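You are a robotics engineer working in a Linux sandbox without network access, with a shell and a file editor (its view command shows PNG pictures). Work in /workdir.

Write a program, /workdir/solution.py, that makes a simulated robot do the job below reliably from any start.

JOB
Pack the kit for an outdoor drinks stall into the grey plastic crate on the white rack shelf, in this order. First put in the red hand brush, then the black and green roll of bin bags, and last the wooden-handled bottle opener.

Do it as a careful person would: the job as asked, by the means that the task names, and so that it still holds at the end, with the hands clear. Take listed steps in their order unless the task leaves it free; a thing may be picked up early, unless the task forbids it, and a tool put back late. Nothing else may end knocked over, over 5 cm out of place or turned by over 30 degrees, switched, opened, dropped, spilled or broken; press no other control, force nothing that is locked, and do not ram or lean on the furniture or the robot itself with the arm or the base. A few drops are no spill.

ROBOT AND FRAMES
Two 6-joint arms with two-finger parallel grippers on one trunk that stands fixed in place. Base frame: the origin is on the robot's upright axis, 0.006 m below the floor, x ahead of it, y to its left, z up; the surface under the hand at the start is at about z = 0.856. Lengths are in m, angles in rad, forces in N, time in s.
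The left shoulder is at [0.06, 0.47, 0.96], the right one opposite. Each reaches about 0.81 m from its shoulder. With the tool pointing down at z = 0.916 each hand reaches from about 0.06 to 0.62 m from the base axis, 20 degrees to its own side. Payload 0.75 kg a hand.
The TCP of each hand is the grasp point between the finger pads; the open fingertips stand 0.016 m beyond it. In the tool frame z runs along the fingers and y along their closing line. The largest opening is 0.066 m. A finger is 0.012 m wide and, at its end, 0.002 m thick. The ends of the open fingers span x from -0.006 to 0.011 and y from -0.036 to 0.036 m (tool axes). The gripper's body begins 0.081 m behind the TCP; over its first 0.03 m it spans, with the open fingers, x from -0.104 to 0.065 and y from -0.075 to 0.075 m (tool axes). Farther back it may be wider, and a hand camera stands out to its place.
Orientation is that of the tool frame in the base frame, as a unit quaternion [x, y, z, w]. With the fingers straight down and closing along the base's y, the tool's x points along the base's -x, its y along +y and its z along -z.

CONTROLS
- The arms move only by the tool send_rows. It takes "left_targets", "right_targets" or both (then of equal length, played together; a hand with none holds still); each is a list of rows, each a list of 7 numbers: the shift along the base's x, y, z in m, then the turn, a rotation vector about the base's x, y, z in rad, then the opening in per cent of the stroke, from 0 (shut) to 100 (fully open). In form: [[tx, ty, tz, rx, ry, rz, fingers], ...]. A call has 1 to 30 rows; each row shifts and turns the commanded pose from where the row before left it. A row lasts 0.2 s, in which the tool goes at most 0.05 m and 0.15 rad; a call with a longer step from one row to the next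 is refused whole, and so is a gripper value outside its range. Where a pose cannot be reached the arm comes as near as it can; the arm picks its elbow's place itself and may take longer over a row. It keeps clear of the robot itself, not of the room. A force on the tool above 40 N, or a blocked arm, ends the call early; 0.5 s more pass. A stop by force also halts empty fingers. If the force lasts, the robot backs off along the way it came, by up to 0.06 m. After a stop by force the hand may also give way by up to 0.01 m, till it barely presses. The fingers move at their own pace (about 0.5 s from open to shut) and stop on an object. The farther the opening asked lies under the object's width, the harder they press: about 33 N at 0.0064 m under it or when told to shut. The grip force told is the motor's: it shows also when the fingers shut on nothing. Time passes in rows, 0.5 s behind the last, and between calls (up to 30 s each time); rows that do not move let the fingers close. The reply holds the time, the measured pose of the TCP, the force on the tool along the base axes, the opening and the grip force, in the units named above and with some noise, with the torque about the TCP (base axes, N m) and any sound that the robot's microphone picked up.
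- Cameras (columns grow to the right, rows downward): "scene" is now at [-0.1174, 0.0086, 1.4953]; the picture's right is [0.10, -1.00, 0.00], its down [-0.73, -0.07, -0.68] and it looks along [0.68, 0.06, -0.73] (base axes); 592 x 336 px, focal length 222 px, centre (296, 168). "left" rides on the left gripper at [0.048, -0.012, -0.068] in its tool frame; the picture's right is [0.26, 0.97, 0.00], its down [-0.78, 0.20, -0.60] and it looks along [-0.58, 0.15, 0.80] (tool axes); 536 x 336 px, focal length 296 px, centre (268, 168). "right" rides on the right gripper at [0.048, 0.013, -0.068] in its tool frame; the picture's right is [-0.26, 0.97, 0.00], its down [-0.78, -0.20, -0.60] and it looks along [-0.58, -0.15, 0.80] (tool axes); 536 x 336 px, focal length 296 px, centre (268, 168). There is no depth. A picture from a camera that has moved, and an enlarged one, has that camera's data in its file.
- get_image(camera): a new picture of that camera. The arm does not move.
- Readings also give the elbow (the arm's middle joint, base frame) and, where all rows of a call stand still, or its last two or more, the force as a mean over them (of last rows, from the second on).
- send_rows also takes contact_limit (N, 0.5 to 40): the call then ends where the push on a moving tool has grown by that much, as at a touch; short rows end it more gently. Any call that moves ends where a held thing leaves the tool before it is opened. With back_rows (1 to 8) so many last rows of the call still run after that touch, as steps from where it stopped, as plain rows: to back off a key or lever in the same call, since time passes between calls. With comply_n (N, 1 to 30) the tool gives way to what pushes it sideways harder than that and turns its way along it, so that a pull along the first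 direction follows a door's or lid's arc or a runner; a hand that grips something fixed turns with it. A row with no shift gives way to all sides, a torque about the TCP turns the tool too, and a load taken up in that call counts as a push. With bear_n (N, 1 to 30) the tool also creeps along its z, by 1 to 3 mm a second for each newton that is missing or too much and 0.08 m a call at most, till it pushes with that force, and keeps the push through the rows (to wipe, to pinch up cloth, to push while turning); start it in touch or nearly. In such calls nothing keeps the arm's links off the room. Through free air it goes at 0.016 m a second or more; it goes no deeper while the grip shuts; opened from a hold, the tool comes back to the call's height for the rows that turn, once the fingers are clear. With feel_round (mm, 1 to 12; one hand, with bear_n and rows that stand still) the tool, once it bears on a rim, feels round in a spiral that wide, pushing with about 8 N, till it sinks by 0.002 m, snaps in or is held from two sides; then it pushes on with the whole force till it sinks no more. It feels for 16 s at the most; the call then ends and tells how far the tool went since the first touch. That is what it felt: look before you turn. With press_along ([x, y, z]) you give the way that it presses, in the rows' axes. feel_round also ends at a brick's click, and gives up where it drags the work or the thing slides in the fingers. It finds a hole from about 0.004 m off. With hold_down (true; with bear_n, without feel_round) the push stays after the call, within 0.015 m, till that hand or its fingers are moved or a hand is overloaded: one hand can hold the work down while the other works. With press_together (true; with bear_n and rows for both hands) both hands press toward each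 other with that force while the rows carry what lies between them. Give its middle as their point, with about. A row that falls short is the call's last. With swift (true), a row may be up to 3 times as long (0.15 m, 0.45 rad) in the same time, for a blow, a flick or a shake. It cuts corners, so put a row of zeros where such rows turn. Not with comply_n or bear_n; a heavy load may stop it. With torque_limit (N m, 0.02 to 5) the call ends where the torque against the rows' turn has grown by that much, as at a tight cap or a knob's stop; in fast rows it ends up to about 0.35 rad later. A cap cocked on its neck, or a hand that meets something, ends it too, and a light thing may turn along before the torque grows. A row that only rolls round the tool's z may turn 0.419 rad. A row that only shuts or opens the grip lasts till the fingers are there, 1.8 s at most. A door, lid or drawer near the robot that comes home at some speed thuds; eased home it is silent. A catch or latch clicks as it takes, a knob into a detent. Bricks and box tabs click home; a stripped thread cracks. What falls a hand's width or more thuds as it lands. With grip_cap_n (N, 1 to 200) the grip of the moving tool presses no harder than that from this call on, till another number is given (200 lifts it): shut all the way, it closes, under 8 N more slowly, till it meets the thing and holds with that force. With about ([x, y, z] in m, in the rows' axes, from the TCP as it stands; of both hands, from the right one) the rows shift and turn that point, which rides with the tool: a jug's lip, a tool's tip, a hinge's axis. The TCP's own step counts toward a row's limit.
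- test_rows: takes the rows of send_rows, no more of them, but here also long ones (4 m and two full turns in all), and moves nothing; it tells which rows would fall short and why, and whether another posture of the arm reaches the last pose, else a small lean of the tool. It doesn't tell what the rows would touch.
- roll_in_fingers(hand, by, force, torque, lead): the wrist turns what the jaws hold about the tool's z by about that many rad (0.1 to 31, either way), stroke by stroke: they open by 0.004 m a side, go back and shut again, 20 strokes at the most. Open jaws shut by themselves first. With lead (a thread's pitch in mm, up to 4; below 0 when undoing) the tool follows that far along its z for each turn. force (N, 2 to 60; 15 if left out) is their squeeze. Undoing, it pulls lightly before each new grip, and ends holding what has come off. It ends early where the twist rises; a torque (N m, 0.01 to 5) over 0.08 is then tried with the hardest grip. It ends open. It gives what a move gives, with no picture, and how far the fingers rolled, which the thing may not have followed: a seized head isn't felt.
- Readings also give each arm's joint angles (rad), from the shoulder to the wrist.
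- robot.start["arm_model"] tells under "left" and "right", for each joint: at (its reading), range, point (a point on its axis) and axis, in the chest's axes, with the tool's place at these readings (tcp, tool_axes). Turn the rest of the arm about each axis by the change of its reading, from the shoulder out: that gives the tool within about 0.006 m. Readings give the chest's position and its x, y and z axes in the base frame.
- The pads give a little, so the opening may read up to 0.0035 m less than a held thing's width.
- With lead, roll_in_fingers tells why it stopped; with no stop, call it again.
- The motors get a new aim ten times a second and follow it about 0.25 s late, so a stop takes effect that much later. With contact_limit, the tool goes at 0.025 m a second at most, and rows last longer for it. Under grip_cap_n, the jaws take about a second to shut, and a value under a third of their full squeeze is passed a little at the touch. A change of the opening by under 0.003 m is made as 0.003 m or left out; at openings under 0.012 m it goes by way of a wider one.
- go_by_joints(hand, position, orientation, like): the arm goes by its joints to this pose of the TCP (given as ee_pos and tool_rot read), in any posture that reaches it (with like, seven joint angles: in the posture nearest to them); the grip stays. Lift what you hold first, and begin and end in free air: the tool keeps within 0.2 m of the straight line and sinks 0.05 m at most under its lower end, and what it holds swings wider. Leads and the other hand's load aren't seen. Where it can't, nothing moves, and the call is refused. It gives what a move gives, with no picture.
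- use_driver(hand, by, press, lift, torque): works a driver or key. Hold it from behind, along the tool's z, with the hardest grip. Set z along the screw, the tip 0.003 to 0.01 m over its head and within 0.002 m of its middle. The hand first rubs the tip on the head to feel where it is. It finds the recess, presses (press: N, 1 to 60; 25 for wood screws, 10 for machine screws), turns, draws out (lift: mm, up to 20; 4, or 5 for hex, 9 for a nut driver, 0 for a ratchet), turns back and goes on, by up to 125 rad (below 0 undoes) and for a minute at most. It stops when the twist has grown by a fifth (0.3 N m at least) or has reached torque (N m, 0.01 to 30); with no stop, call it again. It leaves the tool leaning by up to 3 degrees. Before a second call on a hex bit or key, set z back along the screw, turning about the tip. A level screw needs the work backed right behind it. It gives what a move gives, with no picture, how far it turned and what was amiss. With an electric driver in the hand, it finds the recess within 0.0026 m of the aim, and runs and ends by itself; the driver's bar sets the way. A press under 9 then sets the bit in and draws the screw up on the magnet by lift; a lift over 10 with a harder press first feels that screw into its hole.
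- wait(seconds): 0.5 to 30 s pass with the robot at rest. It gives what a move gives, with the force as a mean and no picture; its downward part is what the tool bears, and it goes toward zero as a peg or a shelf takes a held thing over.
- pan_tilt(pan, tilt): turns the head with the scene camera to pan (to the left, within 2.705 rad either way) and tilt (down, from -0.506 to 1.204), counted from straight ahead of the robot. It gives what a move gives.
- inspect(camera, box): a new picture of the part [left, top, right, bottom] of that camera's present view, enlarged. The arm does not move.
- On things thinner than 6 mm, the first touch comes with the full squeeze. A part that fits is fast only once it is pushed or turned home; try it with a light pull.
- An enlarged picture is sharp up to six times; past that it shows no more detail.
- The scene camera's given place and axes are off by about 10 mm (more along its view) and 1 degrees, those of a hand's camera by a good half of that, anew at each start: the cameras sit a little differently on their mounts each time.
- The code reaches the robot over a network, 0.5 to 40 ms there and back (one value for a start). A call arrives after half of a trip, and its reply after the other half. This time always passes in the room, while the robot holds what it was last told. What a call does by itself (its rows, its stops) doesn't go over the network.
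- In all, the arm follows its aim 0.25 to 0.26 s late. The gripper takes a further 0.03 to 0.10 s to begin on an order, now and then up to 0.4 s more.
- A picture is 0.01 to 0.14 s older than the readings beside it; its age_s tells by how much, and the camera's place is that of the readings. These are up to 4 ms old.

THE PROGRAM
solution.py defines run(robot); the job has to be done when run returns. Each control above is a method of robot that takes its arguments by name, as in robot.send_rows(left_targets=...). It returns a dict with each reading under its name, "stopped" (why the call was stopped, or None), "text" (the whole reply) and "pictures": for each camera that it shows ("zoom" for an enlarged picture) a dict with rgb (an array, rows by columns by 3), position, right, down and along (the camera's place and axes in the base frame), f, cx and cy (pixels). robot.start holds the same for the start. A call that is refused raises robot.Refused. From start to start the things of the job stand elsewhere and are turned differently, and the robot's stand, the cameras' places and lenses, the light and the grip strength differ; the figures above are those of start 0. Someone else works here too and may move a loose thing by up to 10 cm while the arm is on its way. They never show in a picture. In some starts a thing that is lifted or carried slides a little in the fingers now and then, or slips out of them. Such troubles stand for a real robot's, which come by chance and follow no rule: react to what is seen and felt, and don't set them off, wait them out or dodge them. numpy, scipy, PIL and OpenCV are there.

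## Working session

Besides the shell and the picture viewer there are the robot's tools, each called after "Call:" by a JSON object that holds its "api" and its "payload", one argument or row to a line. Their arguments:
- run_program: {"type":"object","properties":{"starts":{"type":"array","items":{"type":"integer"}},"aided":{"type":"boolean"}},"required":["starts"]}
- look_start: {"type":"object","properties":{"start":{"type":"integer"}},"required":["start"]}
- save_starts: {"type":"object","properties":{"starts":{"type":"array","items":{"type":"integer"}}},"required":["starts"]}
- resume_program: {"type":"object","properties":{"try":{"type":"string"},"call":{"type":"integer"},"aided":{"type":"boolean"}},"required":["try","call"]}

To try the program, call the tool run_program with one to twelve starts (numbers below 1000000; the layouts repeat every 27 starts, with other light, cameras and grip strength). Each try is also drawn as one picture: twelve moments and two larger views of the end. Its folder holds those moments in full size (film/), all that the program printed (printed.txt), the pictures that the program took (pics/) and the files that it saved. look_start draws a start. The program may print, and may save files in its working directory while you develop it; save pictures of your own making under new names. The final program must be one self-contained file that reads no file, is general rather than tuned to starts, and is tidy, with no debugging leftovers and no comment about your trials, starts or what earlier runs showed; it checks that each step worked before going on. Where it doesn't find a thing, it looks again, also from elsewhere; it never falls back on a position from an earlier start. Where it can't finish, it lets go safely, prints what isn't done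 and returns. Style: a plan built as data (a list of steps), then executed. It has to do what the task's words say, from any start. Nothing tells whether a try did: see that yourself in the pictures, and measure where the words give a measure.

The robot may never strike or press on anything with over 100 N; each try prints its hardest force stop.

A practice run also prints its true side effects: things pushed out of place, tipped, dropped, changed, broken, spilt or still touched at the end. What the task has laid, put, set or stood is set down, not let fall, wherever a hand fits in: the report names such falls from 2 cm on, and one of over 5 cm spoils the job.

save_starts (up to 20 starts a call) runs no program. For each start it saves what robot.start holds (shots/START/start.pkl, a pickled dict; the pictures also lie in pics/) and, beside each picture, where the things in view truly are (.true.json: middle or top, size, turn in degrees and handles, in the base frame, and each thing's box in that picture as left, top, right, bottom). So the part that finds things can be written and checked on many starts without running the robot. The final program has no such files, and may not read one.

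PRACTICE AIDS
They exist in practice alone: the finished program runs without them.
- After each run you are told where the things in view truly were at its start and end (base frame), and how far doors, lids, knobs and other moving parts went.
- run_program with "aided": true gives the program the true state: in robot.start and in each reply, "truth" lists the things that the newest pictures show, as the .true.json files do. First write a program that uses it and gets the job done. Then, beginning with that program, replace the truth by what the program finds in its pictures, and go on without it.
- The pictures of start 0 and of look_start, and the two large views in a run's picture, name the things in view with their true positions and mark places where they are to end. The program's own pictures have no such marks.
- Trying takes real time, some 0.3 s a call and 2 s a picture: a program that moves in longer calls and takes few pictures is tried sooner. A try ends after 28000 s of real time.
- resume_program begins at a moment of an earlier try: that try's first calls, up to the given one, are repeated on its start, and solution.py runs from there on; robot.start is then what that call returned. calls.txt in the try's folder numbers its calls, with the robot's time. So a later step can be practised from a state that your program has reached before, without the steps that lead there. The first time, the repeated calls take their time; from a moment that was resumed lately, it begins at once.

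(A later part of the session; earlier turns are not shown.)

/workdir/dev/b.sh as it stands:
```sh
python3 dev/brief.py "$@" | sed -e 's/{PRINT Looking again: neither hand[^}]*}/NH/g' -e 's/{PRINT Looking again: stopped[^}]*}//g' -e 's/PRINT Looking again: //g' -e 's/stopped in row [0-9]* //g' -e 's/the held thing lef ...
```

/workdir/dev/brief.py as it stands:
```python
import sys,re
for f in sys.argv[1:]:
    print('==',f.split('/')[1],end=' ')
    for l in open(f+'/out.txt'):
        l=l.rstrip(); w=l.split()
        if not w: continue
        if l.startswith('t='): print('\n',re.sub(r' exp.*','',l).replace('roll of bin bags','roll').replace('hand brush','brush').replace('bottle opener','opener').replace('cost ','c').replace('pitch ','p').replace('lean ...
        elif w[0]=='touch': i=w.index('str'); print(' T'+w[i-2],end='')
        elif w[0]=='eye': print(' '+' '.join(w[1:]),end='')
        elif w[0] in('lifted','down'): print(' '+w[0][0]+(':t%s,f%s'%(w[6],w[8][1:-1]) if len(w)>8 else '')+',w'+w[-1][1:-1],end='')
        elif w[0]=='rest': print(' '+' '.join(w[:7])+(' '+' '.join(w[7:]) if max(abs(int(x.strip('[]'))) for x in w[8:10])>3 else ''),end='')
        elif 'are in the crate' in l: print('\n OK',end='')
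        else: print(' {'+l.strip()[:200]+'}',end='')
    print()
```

Call:
{"api": "run_program", "payload": {
  "starts": [142,143,144,145,146,147,148,149,150,151,152,153],
  "aided": true
}}

```text
start 142: the program ran to its end; ended at 556 s after 304 calls; force stops 0; side effects: none; picture: runs/019_start142/film.png
truly, at the start (base frame, m): hand brush middle [0.339, 0.193, 0.899], turned -81.0 degrees; order crate middle [0.617, 0.135, 0.945], turned -7.0 degrees; roll of bin bags middle [0.647, -0.254, 0.886], turned 80.0 degrees; bottle opener middle [0.326, -0.116, 0.867], turned -54.0 degrees; right curtain middle [0.476, 0.569, 1.219], slid to 0.6446 (shut 0.0, open 0.806); bean packet middle [0.492, 0.436, 0.92], turned -85.0 degrees; ring pull middle [0.676, -0.544, 1.024], turned to -0.0 degrees (shut 0.0, open 85.0); ring pull middle [0.662, -0.643, 1.024], turned to -0.0 degrees (shut 0.0, open 85.0); bean packet middle [0.492, 0.436, 0.775], turned -79.0 degrees; wheat beer can middle [0.677, -0.544, 0.943], turned -97.0 degrees
truly, at the end (base frame, m): hand brush middle [0.652, 0.193, 0.89], turned 167.0 degrees; order crate middle [0.624, 0.133, 0.945], turned -9.0 degrees; roll of bin bags middle [0.564, 0.062, 0.897], turned 4.0 degrees; bottle opener middle [0.536, 0.129, 0.879], turned -177.0 degrees; right curtain middle [0.476, 0.569, 1.219], slid to 0.6446 (shut 0.0, open 0.806); bean packet middle [0.492, 0.436, 0.92], turned -85.0 degrees
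truly, parts that move: right curtain slides from 0 (shut) to 806 (open) mm: 644.6 at the start, 644.6 to 644.6 on the way, 644.6 at the end; ring pull turns from 0 (shut) to 85 (open) degrees: -0 at the start, -0 to -0 on the way, -0 at the end; ring pull turns from 0 (shut) to 85 (open) degrees: -0 at the start, -0 to -0 on the way, -0 at the end; ring pull turns from 0 (shut) to 85 (open) degrees: -0 at the start, -0 to -0 on the way, -0 at the end
Looking again: the roll of bin bags does not lie as it was seen
Looking again: the roll of bin bags does not lie as it was seen
Looking again: stopped in row 11 (left hand): the held thing left the tool; the commanded pose is now the measured one
Looking again: stopped in row 8 (left hand): the held thing left the tool; the commanded pose is now the measured one
The brush, the bin bags and the opener are in the crate.

start 143: the program ran to its end; ended at 239 s after 137 calls; force stops 0; side effects: none; picture: runs/019_start143/film.png
truly, at the start (base frame, m): hand brush middle [0.26, 0.21, 0.889], turned -53.0 degrees; order crate middle [0.542, 0.013, 0.935], turned -82.0 degrees; roll of bin bags middle [0.536, -0.349, 0.876], turned -41.0 degrees; bottle opener middle [0.327, -0.197, 0.857], turned -114.0 degrees; right curtain middle [0.48, 0.565, 1.209], slid to 0.6446 (shut 0.0, open 0.806); bean packet middle [0.495, 0.433, 0.91], turned -85.0 degrees; bean packet middle [0.495, 0.433, 0.765], turned -79.0 degrees
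truly, at the end (base frame, m): hand brush middle [0.621, 0.032, 0.88], turned 99.0 degrees; order crate middle [0.543, 0.014, 0.935], turned -82.0 degrees; roll of bin bags middle [0.49, 0.001, 0.888], turned 68.0 degrees; bottle opener middle [0.539, -0.09, 0.869], turned -96.0 degrees; right curtain middle [0.48, 0.565, 1.209], slid to 0.6446 (shut 0.0, open 0.806); bean packet middle [0.495, 0.433, 0.91], turned -85.0 degrees
truly, parts that move: right curtain slides from 0 (shut) to 806 (open) mm: 644.6 at the start, 644.6 to 644.6 on the way, 644.6 at the end; ring pull turns from 0 (shut) to 85 (open) degrees: -0 at the start, -0 to -0 on the way, -0 at the end; ring pull turns from 0 (shut) to 85 (open) degrees: -0 at the start, -0 to -0 on the way, -0 at the end; ring pull turns from 0 (shut) to 85 (open) degrees: -0 at the start, -0 to -0 on the way, -0 at the end; ring pull turns from 0 (shut) to 85 (open) degrees: -0 at the start, -0 to -0 on the way, -0 at the end; ring pull turns from 0 (shut) to 85 (open) degrees: -0 at the start, -0 to -0 on the way, -0 at the end
Looking again: the bottle opener does not lie as it was seen
The brush, the bin bags and the opener are in the crate.

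start 144: the program ran to its end; ended at 338 s after 201 calls; force stops 0; side effects: none; picture: runs/019_start144/film.png
truly, at the start (base frame, m): hand brush middle [0.305, 0.157, 0.891], turned 57.0 degrees; order crate middle [0.656, 0.098, 0.937], turned 169.0 degrees; roll of bin bags middle [0.5, -0.196, 0.878], turned -169.0 degrees; bottle opener middle [0.315, -0.204, 0.859], turned -71.0 degrees; right curtain middle [0.457, 0.529, 1.211], slid to 0.6446 (shut 0.0, open 0.806); bean packet middle [0.476, 0.396, 0.912], turned -84.0 degrees; ring pull middle [0.681, -0.58, 1.016], turned to -0.0 degrees (shut 0.0, open 85.0); bean packet middle [0.476, 0.396, 0.767], turned -78.0 degrees; ring pull middle [0.668, -0.679, 1.016], turned to -0.0 degrees (shut 0.0, open 85.0)
truly, at the end (base frame, m): hand brush middle [0.683, 0.089, 0.882], turned -152.0 degrees; order crate middle [0.656, 0.098, 0.937], turned 169.0 degrees; roll of bin bags middle [0.597, 0.197, 0.889], turned -18.0 degrees; bottle opener middle [0.575, 0.138, 0.871], turned 179.0 degrees; right curtain middle [0.457, 0.529, 1.211], slid to 0.6446 (shut 0.0, open 0.806); bean packet middle [0.476, 0.396, 0.912], turned -84.0 degrees
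truly, parts that move: right curtain slides from 0 (shut) to 806 (open) mm: 644.6 at the start, 644.6 to 644.6 on the way, 644.6 at the end; ring pull turns from 0 (shut) to 85 (open) degrees: -0 at the start, -0 to -0 on the way, -0 at the end; ring pull turns from 0 (shut) to 85 (open) degrees: -0 at the start, -0 to -0 on the way, -0 at the end; ring pull turns from 0 (shut) to 85 (open) degrees: -0 at the start, -0 to -0 on the way, -0 at the end
The brush, the bin bags and the opener are in the crate.

start 145: the program ran to its end; ended at 222 s after 127 calls; force stops 0; side effects: none; picture: runs/019_start145/film.png
truly, at the start (base frame, m): hand brush middle [0.331, 0.087, 0.887], turned -105.0 degrees; order crate middle [0.549, -0.03, 0.933], turned -99.0 degrees; roll of bin bags middle [0.345, -0.453, 0.874], turned -108.0 degrees; bottle opener middle [0.304, -0.121, 0.855], turned 72.0 degrees; right curtain middle [0.579, 0.42, 1.207], slid to 0.6446 (shut 0.0, open 0.806); bean packet middle [0.569, 0.287, 0.908], turned -96.0 degrees
truly, at the end (base frame, m): hand brush middle [0.471, -0.03, 0.878], turned -91.0 degrees; order crate middle [0.549, -0.03, 0.933], turned -99.0 degrees; roll of bin bags middle [0.627, -0.1, 0.886], turned 79.0 degrees; bottle opener middle [0.564, -0.092, 0.867], turned 81.0 degrees; right curtain middle [0.579, 0.42, 1.207], slid to 0.6446 (shut 0.0, open 0.806); ring pull middle [0.559, -0.71, 1.012], turned to -0.0 degrees (shut 0.0, open 85.0); bean packet middle [0.569, 0.287, 0.908], turned -96.0 degrees
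truly, parts that move: right curtain slides from 0 (shut) to 806 (open) mm: 644.6 at the start, 644.6 to 644.6 on the way, 644.6 at the end; ring pull turns from 0 (shut) to 85 (open) degrees: -0 at the start, -0 to -0 on the way, -0 at the end; ring pull turns from 0 (shut) to 85 (open) degrees: -0 at the start, -0 to -0 on the way, -0 at the end; ring pull turns from 0 (shut) to 85 (open) degrees: -0 at the start, -0 to -0 on the way, -0 at the end
The brush, the bin bags and the opener are in the crate.

start 146: the program ran to its end; ended at 400 s after 220 calls; force stops 0; side effects: none; picture: runs/019_start146/film.png
truly, at the start (base frame, m): hand brush middle [0.337, 0.292, 0.882], turned -87.0 degrees; order crate middle [0.605, 0.135, 0.928], turned 171.0 degrees; roll of bin bags middle [0.511, -0.199, 0.869], turned 52.0 degrees; bottle opener middle [0.368, -0.1, 0.85], turned -124.0 degrees; ring pull middle [0.572, -0.597, 1.007], turned to -0.0 degrees (shut 0.0, open 85.0); right curtain middle [0.598, 0.629, 1.202], slid to 0.6446 (shut 0.0, open 0.806); ring pull middle [0.604, -0.502, 1.007], turned to -0.0 degrees (shut 0.0, open 85.0); wheat beer can middle [0.573, -0.597, 0.926], turned -115.0 degrees; bean packet middle [0.591, 0.495, 0.903], turned -95.0 degrees; wheat beer can middle [0.605, -0.502, 0.926], turned -107.0 degrees; ring pull middle [0.508, -0.7, 0.875], turned to -0.0 degrees (shut 0.0, open 85.0); crown cap middle [0.72, -0.46, 1.116], turned -81.0 degrees; ring pull middle [0.629, -0.568, 0.877], turned to -0.0 degrees (shut 0.0, open 85.0)
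truly, at the end (base frame, m): hand brush middle [0.583, 0.047, 0.873], turned 170.0 degrees; order crate middle [0.604, 0.137, 0.928], turned 171.0 degrees; roll of bin bags middle [0.673, 0.156, 0.881], turned -41.0 degrees; bottle opener middle [0.535, 0.173, 0.862], turned 142.0 degrees; ring pull middle [0.572, -0.597, 1.007], turned to -0.0 degrees (shut 0.0, open 85.0); ring pull middle [0.604, -0.502, 1.007], turned to -0.0 degrees (shut 0.0, open 85.0); wheat beer can middle [0.573, -0.597, 0.926], turned -115.0 degrees
truly, parts that move: ring pull turns from 0 (shut) to 85 (open) degrees: -0 at the start, -0 to -0 on the way, -0 at the end; right curtain slides from 0 (shut) to 806 (open) mm: 644.6 at the start, 644.6 to 644.6 on the way, 644.6 at the end; ring pull turns from 0 (shut) to 85 (open) degrees: -0 at the start, -0 to -0 on the way, -0 at the end; ring pull turns from 0 (shut) to 85 (open) degrees: -0 at the start, -0 to -0 on the way, -0 at the end; ring pull turns from 0 (shut) to 85 (open) degrees: -0 at the start, -0 to -0 on the way, -0 at the end; ring pull turns from 0 (shut) to 85 (open) degrees: -0 at the start, -0 to -0 on the way, -0 at the end
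The brush, the bin bags and the opener are in the crate.

start 147: the program ran to its end; ended at 411 s after 252 calls; force stops 0; side effects: none; picture: runs/019_start147/film.png
truly, at the start (base frame, m): hand brush middle [0.425, 0.229, 0.884], turned 87.0 degrees; order crate middle [0.699, 0.171, 0.93], turned -18.0 degrees; roll of bin bags middle [0.444, -0.305, 0.872], turned -118.0 degrees; bottle opener middle [0.394, -0.124, 0.852], turned 179.0 degrees; right curtain middle [0.611, 0.589, 1.204], slid to 0.6446 (shut 0.0, open 0.806); ring pull middle [0.638, -0.542, 1.009], turned to -0.0 degrees (shut 0.0, open 85.0); ring pull middle [0.609, -0.637, 1.009], turned to -0.0 degrees (shut 0.0, open 85.0); bean packet middle [0.606, 0.455, 0.905], turned -94.0 degrees; wheat beer can middle [0.639, -0.542, 0.929], turned -106.0 degrees; wheat beer can middle [0.61, -0.637, 0.929], turned -114.0 degrees
truly, at the end (base frame, m): hand brush middle [0.711, 0.258, 0.875], turned 163.0 degrees; order crate middle [0.699, 0.172, 0.93], turned -18.0 degrees; roll of bin bags middle [0.627, 0.119, 0.884], turned -3.0 degrees; bottle opener middle [0.602, 0.193, 0.864], turned 178.0 degrees; right curtain middle [0.611, 0.589, 1.204], slid to 0.6446 (shut 0.0, open 0.806); ring pull middle [0.609, -0.637, 1.009], turned to -0.0 degrees (shut 0.0, open 85.0); ring pull middle [0.638, -0.542, 1.009], turned to -0.0 degrees (shut 0.0, open 85.0)
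truly, parts that move: right curtain slides from 0 (shut) to 806 (open) mm: 644.6 at the start, 644.6 to 644.6 on the way, 644.6 at the end; ring pull turns from 0 (shut) to 85 (open) degrees: -0 at the start, -0 to -0 on the way, -0 at the end; ring pull turns from 0 (shut) to 85 (open) degrees: -0 at the start, -0 to -0 on the way, -0 at the end; ring pull turns from 0 (shut) to 85 (open) degrees: -0 at the start, -0 to -0 on the way, -0 at the end; ring pull turns from 0 (shut) to 85 (open) degrees: -0 at the start, -0 to -0 on the way, -0 at the end; ring pull turns from 0 (shut) to 85 (open) degrees: -0 at the start, -0 to -0 on the way, -0 at the end; ring pull turns from 0 (shut) to 85 (open) degrees: -0 at the start, -0 to -0 on the way, -0 at the end
Looking again: stopped in row 6 (right hand): the held thing left the tool; the commanded pose is now the measured one
Looking again: stopped in row 6 (right hand): the held thing left the tool; the commanded pose is now the measured one
Looking again: the roll of bin bags does not lie as it was seen
The brush, the bin bags and the opener are in the crate.

start 148: the program ran to its end; ended at 379 s after 187 calls; force stops 0; side effects: none; picture: runs/019_start148/film.png
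truly, at the start (base frame, m): hand brush middle [0.283, 0.192, 0.881], turned -64.0 degrees; order crate middle [0.562, 0.122, 0.927], turned -93.0 degrees; roll of bin bags middle [0.567, -0.249, 0.868], turned 171.0 degrees; bottle opener middle [0.3, -0.074, 0.849], turned 74.0 degrees; right curtain middle [0.459, 0.596, 1.201], slid to 0.6446 (shut 0.0, open 0.806); bean packet middle [0.476, 0.464, 0.902], turned -85.0 degrees; ring pull middle [0.671, -0.514, 1.005], turned to -0.0 degrees (shut 0.0, open 85.0); ring pull middle [0.657, -0.613, 1.005], turned to -0.0 degrees (shut 0.0, open 85.0); bean packet middle [0.476, 0.464, 0.757], turned -79.0 degrees; wheat beer can middle [0.672, -0.514, 0.925], turned -97.0 degrees
truly, at the end (base frame, m): hand brush middle [0.602, 0.079, 0.872], turned 81.0 degrees; order crate middle [0.562, 0.122, 0.927], turned -93.0 degrees; roll of bin bags middle [0.465, 0.083, 0.88], turned 85.0 degrees; bottle opener middle [0.529, 0.218, 0.861], turned 89.0 degrees; right curtain middle [0.459, 0.596, 1.201], slid to 0.6446 (shut 0.0, open 0.806); bean packet middle [0.476, 0.464, 0.902], turned -85.0 degrees
truly, parts that move: right curtain slides from 0 (shut) to 806 (open) mm: 644.6 at the start, 644.6 to 644.6 on the way, 644.6 at the end; ring pull turns from 0 (shut) to 85 (open) degrees: -0 at the start, -0 to -0 on the way, -0 at the end; ring pull turns from 0 (shut) to 85 (open) degrees: -0 at the start, -0 to -0 on the way, -0 at the end; ring pull turns from 0 (shut) to 85 (open) degrees: -0 at the start, -0 to -0 on the way, -0 at the end
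Looking again: stopped in row 10 (left hand): the held thing left the tool; the commanded pose is now the measured one
The brush, the bin bags and the opener are in the crate.

start 149: the program ran to its end; ended at 301 s after 176 calls; force stops 0; side effects: none; picture: runs/019_start149/film.png
truly, at the start (base frame, m): hand brush middle [0.351, 0.182, 0.888], turned 89.0 degrees; order crate middle [0.615, 0.085, 0.934], turned -11.0 degrees; roll of bin bags middle [0.404, -0.305, 0.876], turned 119.0 degrees; bottle opener middle [0.319, -0.109, 0.856], turned 89.0 degrees; right curtain middle [0.527, 0.535, 1.208], slid to 0.6446 (shut 0.0, open 0.806); bean packet middle [0.529, 0.402, 0.909], turned -91.0 degrees; ring pull middle [0.606, -0.592, 1.013], turned to -0.0 degrees (shut 0.0, open 85.0); ring pull middle [0.58, -0.689, 1.013], turned to -0.0 degrees (shut 0.0, open 85.0); wheat beer can middle [0.607, -0.593, 0.933], turned -103.0 degrees; crown cap middle [0.719, -0.544, 1.123], turned -77.0 degrees; wheat beer can middle [0.581, -0.689, 0.933], turned -111.0 degrees
truly, at the end (base frame, m): hand brush middle [0.634, 0.046, 0.879], turned -172.0 degrees; order crate middle [0.615, 0.085, 0.934], turned -11.0 degrees; roll of bin bags middle [0.573, 0.187, 0.886], turned 172.0 degrees; bottle opener middle [0.531, 0.126, 0.868], turned 171.0 degrees; right curtain middle [0.527, 0.535, 1.208], slid to 0.6446 (shut 0.0, open 0.806); bean packet middle [0.529, 0.402, 0.909], turned -91.0 degrees; ring pull middle [0.606, -0.592, 1.013], turned to -0.0 degrees (shut 0.0, open 85.0); ring pull middle [0.58, -0.689, 1.013], turned to -0.0 degrees (shut 0.0, open 85.0)
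truly, parts that move: right curtain slides from 0 (shut) to 806 (open) mm: 644.6 at the start, 644.6 to 644.6 on the way, 644.6 at the end; ring pull turns from 0 (shut) to 85 (open) degrees: -0 at the start, -0 to -0 on the way, -0 at the end; ring pull turns from 0 (shut) to 85 (open) degrees: -0 at the start, -0 to -0 on the way, -0 at the end; ring pull turns from 0 (shut) to 85 (open) degrees: -0 at the start, -0 to -0 on the way, -0 at the end
Looking again: the roll of bin bags does not lie as it was seen
The brush, the bin bags and the opener are in the crate.

start 150: the program ran to its end; ended at 220 s after 127 calls; force stops 0; side effects: none; picture: runs/019_start150/film.png
truly, at the start (base frame, m): hand brush middle [0.295, 0.18, 0.884], turned -87.0 degrees; order crate middle [0.513, 0.023, 0.93], turned -90.0 degrees; roll of bin bags middle [0.448, -0.305, 0.871], turned 128.0 degrees; bottle opener middle [0.29, -0.158, 0.852], turned 103.0 degrees; right curtain middle [0.537, 0.538, 1.204], slid to 0.6446 (shut 0.0, open 0.806); bean packet middle [0.536, 0.404, 0.905], turned -92.0 degrees
truly, at the end (base frame, m): hand brush middle [0.437, 0.021, 0.875], turned -90.0 degrees; order crate middle [0.512, 0.023, 0.93], turned -90.0 degrees; roll of bin bags middle [0.587, -0.031, 0.882], turned -90.0 degrees; bottle opener middle [0.525, -0.019, 0.864], turned 90.0 degrees; right curtain middle [0.537, 0.538, 1.204], slid to 0.6446 (shut 0.0, open 0.806); bean packet middle [0.536, 0.404, 0.905], turned -92.0 degrees; ring pull middle [0.599, -0.591, 1.009], turned to -0.0 degrees (shut 0.0, open 85.0)
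truly, parts that move: right curtain slides from 0 (shut) to 806 (open) mm: 644.6 at the start, 644.6 to 644.6 on the way, 644.6 at the end; ring pull turns from 0 (shut) to 85 (open) degrees: -0 at the start, -0 to -0 on the way, -0 at the end; ring pull turns from 0 (shut) to 85 (open) degrees: -0 at the start, -0 to -0 on the way, -0 at the end; ring pull turns from 0 (shut) to 85 (open) degrees: -0 at the start, -0 to -0 on the way, -0 at the end
The brush, the bin bags and the opener are in the crate.

start 151: the program ran to its end; ended at 370 s after 205 calls; force stops 0; side effects: none; picture: runs/019_start151/film.png
truly, at the start (base frame, m): hand brush middle [0.287, 0.168, 0.881], turned 67.0 degrees; order crate middle [0.55, 0.07, 0.927], turned 102.0 degrees; roll of bin bags middle [0.384, -0.322, 0.868], turned 34.0 degrees; bottle opener middle [0.294, -0.097, 0.849], turned -137.0 degrees; right curtain middle [0.458, 0.559, 1.201], slid to 0.6446 (shut 0.0, open 0.806); bean packet middle [0.47, 0.426, 0.902], turned -87.0 degrees
truly, at the end (base frame, m): hand brush middle [0.608, 0.079, 0.872], turned -85.0 degrees; order crate middle [0.55, 0.07, 0.927], turned 102.0 degrees; roll of bin bags middle [0.482, 0.022, 0.88], turned -65.0 degrees; bottle opener middle [0.494, 0.144, 0.861], turned 115.0 degrees; right curtain middle [0.458, 0.559, 1.201], slid to 0.6446 (shut 0.0, open 0.806); bean packet middle [0.47, 0.426, 0.902], turned -87.0 degrees; ring pull middle [0.63, -0.558, 1.006], turned to -0.0 degrees (shut 0.0, open 85.0)
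truly, parts that move: right curtain slides from 0 (shut) to 806 (open) mm: 644.6 at the start, 644.6 to 644.6 on the way, 644.6 at the end; ring pull turns from 0 (shut) to 85 (open) degrees: -0 at the start, -0 to -0 on the way, -0 at the end; ring pull turns from 0 (shut) to 85 (open) degrees: -0 at the start, -0 to -0 on the way, -0 at the end; ring pull turns from 0 (shut) to 85 (open) degrees: -0 at the start, -0 to -0 on the way, -0 at the end
Looking again: the roll of bin bags does not lie as it was seen
Looking again: the roll of bin bags does not lie as it was seen
The brush, the bin bags and the opener are in the crate.

start 152: the program ran to its end; ended at 443 s after 233 calls; force stops 0; side effects: none; picture: runs/019_start152/film.png
truly, at the start (base frame, m): hand brush middle [0.258, 0.092, 0.886], turned 104.0 degrees; order crate middle [0.522, 0.127, 0.932], turned 6.0 degrees; roll of bin bags middle [0.596, -0.286, 0.874], turned 4.0 degrees; bottle opener middle [0.302, -0.169, 0.855], turned 18.0 degrees; right curtain middle [0.463, 0.553, 1.206], slid to 0.6446 (shut 0.0, open 0.806); bean packet middle [0.474, 0.421, 0.907], turned -87.0 degrees; ring pull middle [0.618, -0.566, 1.011], turned to -0.0 degrees (shut 0.0, open 85.0); ring pull middle [0.6, -0.664, 1.011], turned to -0.0 degrees (shut 0.0, open 85.0); wheat beer can middle [0.619, -0.566, 0.931], turned -99.0 degrees; wheat beer can middle [0.601, -0.665, 0.931], turned -107.0 degrees; crown cap middle [0.728, -0.51, 1.121], turned -73.0 degrees; bean packet middle [0.474, 0.421, 0.762], turned -81.0 degrees
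truly, at the end (base frame, m): hand brush middle [0.535, 0.049, 0.877], turned -168.0 degrees; order crate middle [0.523, 0.127, 0.932], turned 7.0 degrees; roll of bin bags middle [0.584, 0.187, 0.886], turned -25.0 degrees; bottle opener middle [0.473, 0.142, 0.867], turned -8.0 degrees; right curtain middle [0.463, 0.553, 1.206], slid to 0.6446 (shut 0.0, open 0.806); bean packet middle [0.474, 0.421, 0.907], turned -87.0 degrees; ring pull middle [0.618, -0.566, 1.011], turned to -0.0 degrees (shut 0.0, open 85.0); ring pull middle [0.6, -0.664, 1.011], turned to -0.0 degrees (shut 0.0, open 85.0)
truly, parts that move: right curtain slides from 0 (shut) to 806 (open) mm: 644.6 at the start, 644.6 to 644.6 on the way, 644.6 at the end; ring pull turns from 0 (shut) to 85 (open) degrees: -0 at the start, -0 to -0 on the way, -0 at the end; ring pull turns from 0 (shut) to 85 (open) degrees: -0 at the start, -0 to -0 on the way, -0 at the end; ring pull turns from 0 (shut) to 85 (open) degrees: -0 at the start, -0 to -0 on the way, -0 at the end; ring pull turns from 0 (shut) to 85 (open) degrees: -0 at the start, -0 to -0 on the way, -0 at the end
The brush, the bin bags and the opener are in the crate.

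start 153: the program ran to its end; ended at 263 s after 149 calls; force stops 0; side effects: none; picture: runs/019_start153/film.png
truly, at the start (base frame, m): hand brush middle [0.296, 0.179, 0.882], turned 109.0 degrees; order crate middle [0.564, 0.005, 0.929], turned 93.0 degrees; roll of bin bags middle [0.513, -0.391, 0.87], turned -62.0 degrees; bottle opener middle [0.262, -0.072, 0.85], turned -51.0 degrees; right curtain middle [0.464, 0.533, 1.203], slid to 0.6446 (shut 0.0, open 0.806); bean packet middle [0.47, 0.399, 0.904], turned -89.0 degrees
truly, at the end (base frame, m): hand brush middle [0.637, 0.024, 0.874], turned 89.0 degrees; order crate middle [0.564, 0.005, 0.929], turned 93.0 degrees; roll of bin bags middle [0.542, -0.037, 0.882], turned 64.0 degrees; bottle opener middle [0.524, 0.062, 0.862], turned -115.0 degrees; right curtain middle [0.464, 0.533, 1.203], slid to 0.6446 (shut 0.0, open 0.806); bean packet middle [0.47, 0.399, 0.904], turned -89.0 degrees; ring pull middle [0.579, -0.592, 1.007], turned to -0.0 degrees (shut 0.0, open 85.0); ring pull middle [0.557, -0.689, 1.007], turned to -0.0 degrees (shut 0.0, open 85.0); wheat beer can middle [0.58, -0.592, 0.927], turned -101.0 degrees
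truly, parts that move: right curtain slides from 0 (shut) to 806 (open) mm: 644.6 at the start, 644.6 to 644.6 on the way, 644.6 at the end; ring pull turns from 0 (shut) to 85 (open) degrees: -0 at the start, -0 to -0 on the way, -0 at the end; ring pull turns from 0 (shut) to 85 (open) degrees: -0 at the start, -0 to -0 on the way, -0 at the end; ring pull turns from 0 (shut) to 85 (open) degrees: -0 at the start, -0 to -0 on the way, -0 at the end; ring pull turns from 0 (shut) to 85 (open) degrees: -0 at the start, -0 to -0 on the way, -0 at the end
Looking again: stopped in row 5 (left hand): the held thing left the tool; the commanded pose is now the measured one
The brush, the bin bags and the opener are in the crate.
```

```bash
cd /workdir && ls && wc -l parts/*.py && sh dev/b.sh runs/019* 2>&1 | head -120
```

```text
dev
parts
pics
runs
shots
solution.py
start0
  174 parts/00_head.py
  139 parts/10_crate.py
   92 parts/20_things.py
  142 parts/30_find.py
   92 parts/35_rack.py
  154 parts/40_arm.py
  430 parts/50_plan.py
  164 parts/60_body.py
  163 parts/65_eyes.py
  268 parts/70_job.py
 1818 total
== 019_start142  {SURVEY [-3 -2 3] [513 437 863 85]} L[2 -8]-1
 t=18 brush left crate c4/35 p-30 l0.45 -0.75 | C[-6 5]4 S6 S1 l:t2,f35,w39 T8(12) d:t48,f0,w38 rest [0 14 15] -4 tilt 90 L[0 7]1
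 t=92 roll right relay c1/23 p30 l0.15 0.00 | C[-13 2]-0 S1 S2 l:t3,f35,w50 T1(11) d:t3,f-1,w50 L[-6 2]0
 t=154 roll left crate c1/11 p20 l0.15 -0.45 | C[7 7]4 S10 SNONE ! L[-6 2]0
 t=178 roll left crate c1/11 p20 l0.15 -0.45 | C[7 8]6 S12 SNONE ! L[-6 2]0
 t=203 roll left crate c1/11 p20 l0.15 -0.45 | C[6 6]4 S10 SNONE l:t5,f39,w49 SLIP {TEXT heard: thud}  d:t117,f-11,w0 L[-10 1]-1 {SLIDE [40 0 0] 0.1 left [614 133 863 3020]} {CRATE [-2 -3]} {slid [648 133 863 3027]} L[-8 3]-1
 t=282 roll left crate c4/17 p20 l0.30 -0.15 | C[4 4]4 S7 T-3(22) S2 l:t120,f29,w49 T-7(10) d:t117,f2,w49 rest [-0 -5 22] -2 tilt 118 L[1 -1]0
 t=355 opener left crate c1/9 p20 l0.00 -0.15 | C[-7 8]3 S3 T-3(14) l:t1,f42,w20 SLIP {TEXT heard: thud}  d:t180,f0,w0 L[0 -1]1
 t=400 opener right relay c0/14 p10 l0.00 0.00 | C[3 -0]0 S1 T-2(22) l:t179,f46,w20 T-2(20) d:t179,f0,w20 L[-1 -0]0
 t=463 opener left crate c0/6 p-10 l0.00 0.15 | C[8 9]3 S2 T-2(15) l:t179,f43,w21 T-5(17) d:t170,f10,w20 rest [-3 3 4] -3 tilt 180 {SLIDE [-34 -1 0] 0.1 left [648 133 863 3027]} {CRATE [-2 -3]} {slid [622 130 863 2985]}
 OK
== 019_start143  {SURVEY [-2 0 2] [515 433 852 85]} L[-0 -4]-1
 t=20 brush left crate c1/33 p-10 l0.15 -0.85 | C[6 5]3 S8 S4 l:t0,f42,w36 T9(7) d:t44,f-15,w36 rest [8 -11 16] 1 tilt 90 L[-5 -3]-1
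 t=98 roll right crate c0/22 p-30 l0.00 -0.30 | C[3 6]1 S1 S3 l:t3,f41,w48 T-9(8) d:t21,f6,w48 rest [5 1 24] 1 tilt 2 L[0 -1]0
 t=160 opener right crate c1/11 p-20 l0.15 0.00 | C[-4 2]-0 SNONE ! L[1 -1]-1
 t=177 opener right crate c4/14 p-20 l0.15 0.00 | C[-2 2]-1 S2 T-1(30) l:t10,f43,w22 T-3(15) d:t9,f10,w21 rest [1 5 5] 1 tilt 0
 OK
== 019_start144  {SURVEY [-4 -0 3] [494 393 855 110]} L[-2 3]0
 t=18 brush left crate c1/44 p-20 l0.00 0.55 | C[9 -4]4 S3 S0 l:t1,f42,w36 T11(12) d:t32,f3,w35 rest [-14 -0 15] 8 tilt 90 L[3 -3]1
 t=90 roll right relay c0/37 p10 l0.00 0.00 | C[-1 -5]-2 S3 S0 l:t5,f42,w50 T5(17) d:t3,f-1,w49 L[-1 -2]0
 t=146 roll left crate c1/31 p20 l0.00 0.45 | C[2 7]5 S12 S2 l:t4,f32,w50 T4(14) d:t31,f4,w50 rest [-3 -3 22] -7 tilt 56 L[-0 -1]1
 t=202 opener right relay c0/19 p20 l0.00 0.00 | C[-7 -1]-1 S1 T-7(25) l:t1,f47,w21 T1(18) d:t1,f0,w21 L[-1 1]0
 t=267 opener left crate c2/14 p-20 l0.00 0.00 | C[7 5]2 S1 T-3(20) l:t2,f45,w21 T-2(16) d:t1,f12,w21 rest [-8 -3 4] -5 tilt 0
 OK
== 019_start145  {SURVEY [-0 -0 1] [591 285 849 -110]} L[2 -4]-1
 t=19 brush right crate c1/19 p-30 l0.15 -0.55 | C[-4 -5]0 S1 S10 l:t0,f38,w36 T3(11) d:t30,f3,w36 rest [1 -7 17] 8 tilt 90 L[-2 -3]1
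 t=96 roll right crate c0/13 p-20 l0.15 0.30 | C[2 13]5 S2 S0 l:t7,f41,w48 T-2(12) d:t20,f7,w48 rest [7 8 25] -2 tilt 2 L[3 -0]-1
 t=159 opener right crate c3/8 p10 l0.15 -0.15 | C[10 -3]-1 S2 T-0(30) l:t9,f41,w21 T-1(15) d:t17,f9,w21 rest [-9 -4 6] -0 tilt 0
 OK
== 019_start146  {SURVEY [-2 1 1] [613 495 844 -90]} L[3 -6]-0
 t=18 brush left crate c3/46 p-10 l0.15 0.55 | C[-0 7]-1 S4 S0 l:t0,f42,w36 T-16(15) d:t37,f-21,w36 rest [-5 11 17] -1 tilt 90 L[-1 8]1
 t=97 roll right relay c0/40 p0 l0.00 0.00 | C[-2 -5]-2 S1 S5 l:t2,f38,w49 T-10(18) d:t2,f-1,w46 L[-3 -6]2
 t=185 roll left crate c21/39 p-30 l0.60 0.15 | C[-34 -2]-1 S4 T-4(13) S2 l:t3,f30,w49 T4(10) d:t11,f9,w49 rest [-32 3 25] -2 tilt 2 L[7 -2]1
 t=278 opener right relay c0/12 p-20 l0.00 0.00 | C[-1 2]0 S1 T-3(25) l:t1,f43,w18 T-0(19) d:t0,f0,w18 L[4 3]1
 t=337 opener left crate c1/3 p-20 l0.15 0.00 | C[4 -3]-2 S1 T-4(15) l:t11,f49,w19 T-3(17) d:t9,f10,w19 rest [-9 0 6] 1 tilt 0
 OK
== 019_start147  {SURVEY [-2 1 2] [629 453 847 -70]} L[1 5]0
 t=18 brush left crate c1/40 p-20 l0.00 -0.55 | C[1 -0]-2 S1 S0 l:t1,f40,w35 T-6(14) d:t35,f-7,w35 rest [-7 -6 16] 1 tilt 90 L[-1 -6]-0
 t=95 roll right relay c0/27 p-10 l0.00 0.00 | C[2 -3]1 S5 S0 l:t0,f40,w49 SLIP  d:t2,f-1,w0 L[-3 -5]-0
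 t=125 roll right relay c0/27 p10 l0.00 0.00 | C[2 -4]-0 S6 S0 l:t1,f40,w49 SLIP  d:t1,f0,w0 L[-1 -3]-2
 t=155 roll right relay c0/27 p-10 l0.00 0.00 | C[2 -2]-1 S6 SNONE ! L[-2 -4]-1
 t=177 roll right relay c0/27 p-10 l0.00 0.00 | C[2 2]-5 S6 S2 l:t7,f36,w50 T-2(16) d:t6,f-2,w49 L[-1 1]1
 t=239 roll left crate c1/20 p20 l0.15 -0.30 | C[-1 -3]3 S0 S2 l:t1,f41,w47 T1(12) d:t15,f9,w47 rest [-1 -2 25] 0 tilt 2 L[-1 -2]1
 t=293 opener right relay c0/14 p10 l0.00 0.00 | C[4 1]2 S1 T-2(20) l:t0,f42,w19 T-2(18) d:t2,f0,w19 L[3 0]1
 t=350 opener left crate c1/7 p-20 l0.00 0.15 | C[-9 4]-2 S1 T6(13) l:t1,f34,w19 T1(11) d:t8,f11,w19 rest [7 -2 5] 1 tilt 0
 OK
== 019_start148  {SURVEY [-0 -1 2] [500 466 844 95]} L[1 -3]-0
 t=18 brush left crate c0/21 p0 l0.00 -0.65 | C[-3 -1]-3 S4 S1 l:t0,f41,w36 SLIP {TEXT heard: thud}  d:t90,f12,w0 G[43 26]-4 k1/90 L[3 -2]1
 t=85 roll right relay c0/54 p-30 l0.00 0.00 | C[-1 19]-3 S2 S1 l:t7,f34,w49 T2(11) d:t7,f-2,w49 L[2 -1]0
 t=171 roll left crate c1/39 p30 l0.15 -0.30 | C[-5 3]2 S0 S4 l:t1,f41,w50 T-2(13) d:t18,f7,w49 rest [4 -4 24] -2 tilt 2 L[2 -1]-0
 t=258 opener right relay c0/25 p20 l0.00 0.00 | C[-10 -0]-0 S3 T-3(26) l:t2,f44,w21 T3(15) d:t0,f0,w21 L[1 -1]0
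 t=317 opener left crate c1/15 p-10 l0.15 0.15 | C[4 5]-3 S4 T-1(26) l:t11,f44,w22 T-0(17) d:t1,f12,w21 rest [-5 -2 5] 2 tilt 0
 OK
== 019_start149  {SURVEY [-2 -0 2] [554 404 851 -30]} L[-1 5]1
 t=18 brush left crate c1/34 p-10 l0.15 0.75 | C[1 3]-1 S2 S1 l:t1,f38,w36 T-2(14) d:t43,f-12,w36 {TEXT left hand out of reach, approached as far as the arm can: row 1 (row 1: the arm can't take that pose from this posture; short by 0.0 m and 0.052 rad)} rest [-8 -4 16] 4 tilt 90 L[4 3]-1
 t=94 roll right relay c0/32 p20 l0.00 0.00 | CNONE ! L[2 4]-0
 t=108 roll right relay c0/35 p-20 l0.00 0.00 | C[1 2]2 S0 S1 l:t0,f40,w49 T-12(18) d:t0,f0,w46 L[1 -0]-0
 t=178 roll left crate c0/19 p20 l0.15 0.60 | C[5 3]-0 S8 S8 l:t11,f37,w49 T-3(11) d:t45,f2,w49 rest [1 3 23] 3 tilt 56 L[2 1]-0
 t=238 opener left crate c2/8 p-20 l0.15 0.00 | C[-13 1]-1 S1 T4(17) l:t10,f38,w20 T-0(14) d:t8,f11,w20 rest [9 -5 5] 2 tilt 0
 OK
== 019_start150  {SURVEY [-2 -1 1] [559 402 846 -40]} L[3 -5]-0
 t=20 brush right crate c4/30 p-30 l0.45 -0.75 | C[-7 -4]0 S1 S10 l:t1,f30,w38 T10(10) d:t43,f3,w38 rest [1 6 17] -0 tilt 90 L[5 2]-1
 t=94 roll right crate c0/19 p-20 l0.00 0.60 | C[2 -6]-1 S0 S1 l:t4,f38,w49 T-4(11) d:t36,f3,w49 rest [4 -4 24] -0 tilt 56 L[2 1]-0
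 t=153 opener right crate c4/12 p20 l0.15 0.00 | C[2 -0]1 S0 T-2(34) l:t7,f44,w19 T-3(14) d:t7,f11,w19 rest [-1 -4 6] -0 tilt 0
 OK
== 019_start151  {SURVEY [-1 0 2] [493 426 844 60]} L[-0 3]0
 t=20 brush left crate c1/33 p30 l0.15 0.65 | C[-11 6]1 S2 S5 l:t0,f41,w37 T24(10) d:t30,f2,w36 rest [14 10 16] -7 tilt 90 L[-2 4]-0
 t=97 roll right relay c0/26 p20 l0.00 0.00 | C[4 3]0 S2 S3 l:t2,f40,w49 T-0(11) d:t2,f-1,w49 L[-2 1]1
 t=148 roll left crate c2/14 p40 l0.00 0.00 | C[-6 10]5 SNONE ! L[-2 1]0
 t=170 roll left crate c2/14 p40 l0.00 0.00 | C[-6 12]6 SNONE ! L[-2 0]0
 t=192 roll left crate c1/17 p-30 l0.15 0.30 | C[-6 3]-1 S3 S6 l:t3,f39,w50 T8(7) d:t10,f9,w49 rest [-1 6 24] -2 tilt 2 L[3 1]0
 t=252 opener right relay c0/16 p-20 l0.00 0.00 | C[-3 -5]0 S3 T1(29) l:t2,f38,w19 T-3(17) d:t1,f0,w19 L[1 0]1
 t=312 opener left crate c0/8 p-20 l0.00 0.15 | C[-3 4]3 S1 T1(16) l:t1,f41,w19 T6(18) d:t6,f11,w19 rest [3 -3 5] -2 tilt 0
 OK
== 019_start152  {SURVEY [-4 0 3] [497 424 850 40]} L[1 5]-0
 t=19 brush left crate c2/44 p-10 l0.30 0.85 | C[8 1]-2 S4 S0 l:t1,f38,w38 T-6(13) d:t51,f-10,w38 rest [-10 -1 15] 2 tilt 90 L[-9 7]1 {SLIDE [80 0 0] 0.0 left [518 127 850 110]} {CRATE [-3 -0]} {slid [587 131 850 107]} L[-9 6]0
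 t=158 roll right relay c0/22 p-30 l0.00 0.00 | C[1 6]-2 S6 S7 l:t2,f44,w49 T-11(15) d:t2,f-1,w49 L[-5 -0]0
 t=227 roll left crate c1/13 p30 l0.15 0.30 | C[2 7]2 S1 S2 l:t4,f34,w49 T0(11) d:t13,f9,w49 rest [0 2 24] -0 tilt 2 L[-1 1]0
 t=290 opener right relay c0/9 p10 l0.00 0.00 | C[-4 9]-3 S3 T-0(28) l:t2,f44,w21 T-2(16) d:t1,f0,w21 L[-2 -0]1
 t=350 opener left crate c1/3 p20 l0.00 0.15 | C[1 5]0 S0 T-2(18) l:t1,f47,w21 T-2(12) d:t7,f11,w21 rest [-0 -3 5] 1 tilt 0 {SLIDE [-69 -4 0] 0.0 left [587 131 850 107]} {CRATE [-2 -1]} {slid [521 126 850 130]}
 OK
== 019_start153  {SURVEY [0 -2 2] [492 397 846 10]} L[-0 3]0
 t=19 brush left crate c1/17 p-10 l0.15 -0.85 | C[9 -2]-1 S0 S3 l:t0,f40,w37 T8(5) d:t43,f-1,w36 rest [-5 6 16] -6 tilt 90 L[-7 -2]-2
 t=94 roll right crate c0/9 p-30 l0.00 -0.15 | C[-10 0]-2 S2 S5 l:t1,f37,w50 T5(13) d:t2,f11,w49 rest [-12 -2 24] -1 tilt 2 L[1 0]1
 t=154 opener left crate c0/5 p20 l0.00 0.15 | C[4 -3]-0 S0 T-1(20) l:t2,f41,w19 SLIP  d:t0,f0,w0 L[1 -0]-0
 t=195 opener left crate c0/5 p20 l0.00 0.15 | C[4 -3]-0 S0 T-1(22) l:t2,f41,w20 T-3(18) d:t7,f10,w20 rest [-4 3 4] 0 tilt 0
 OK
```

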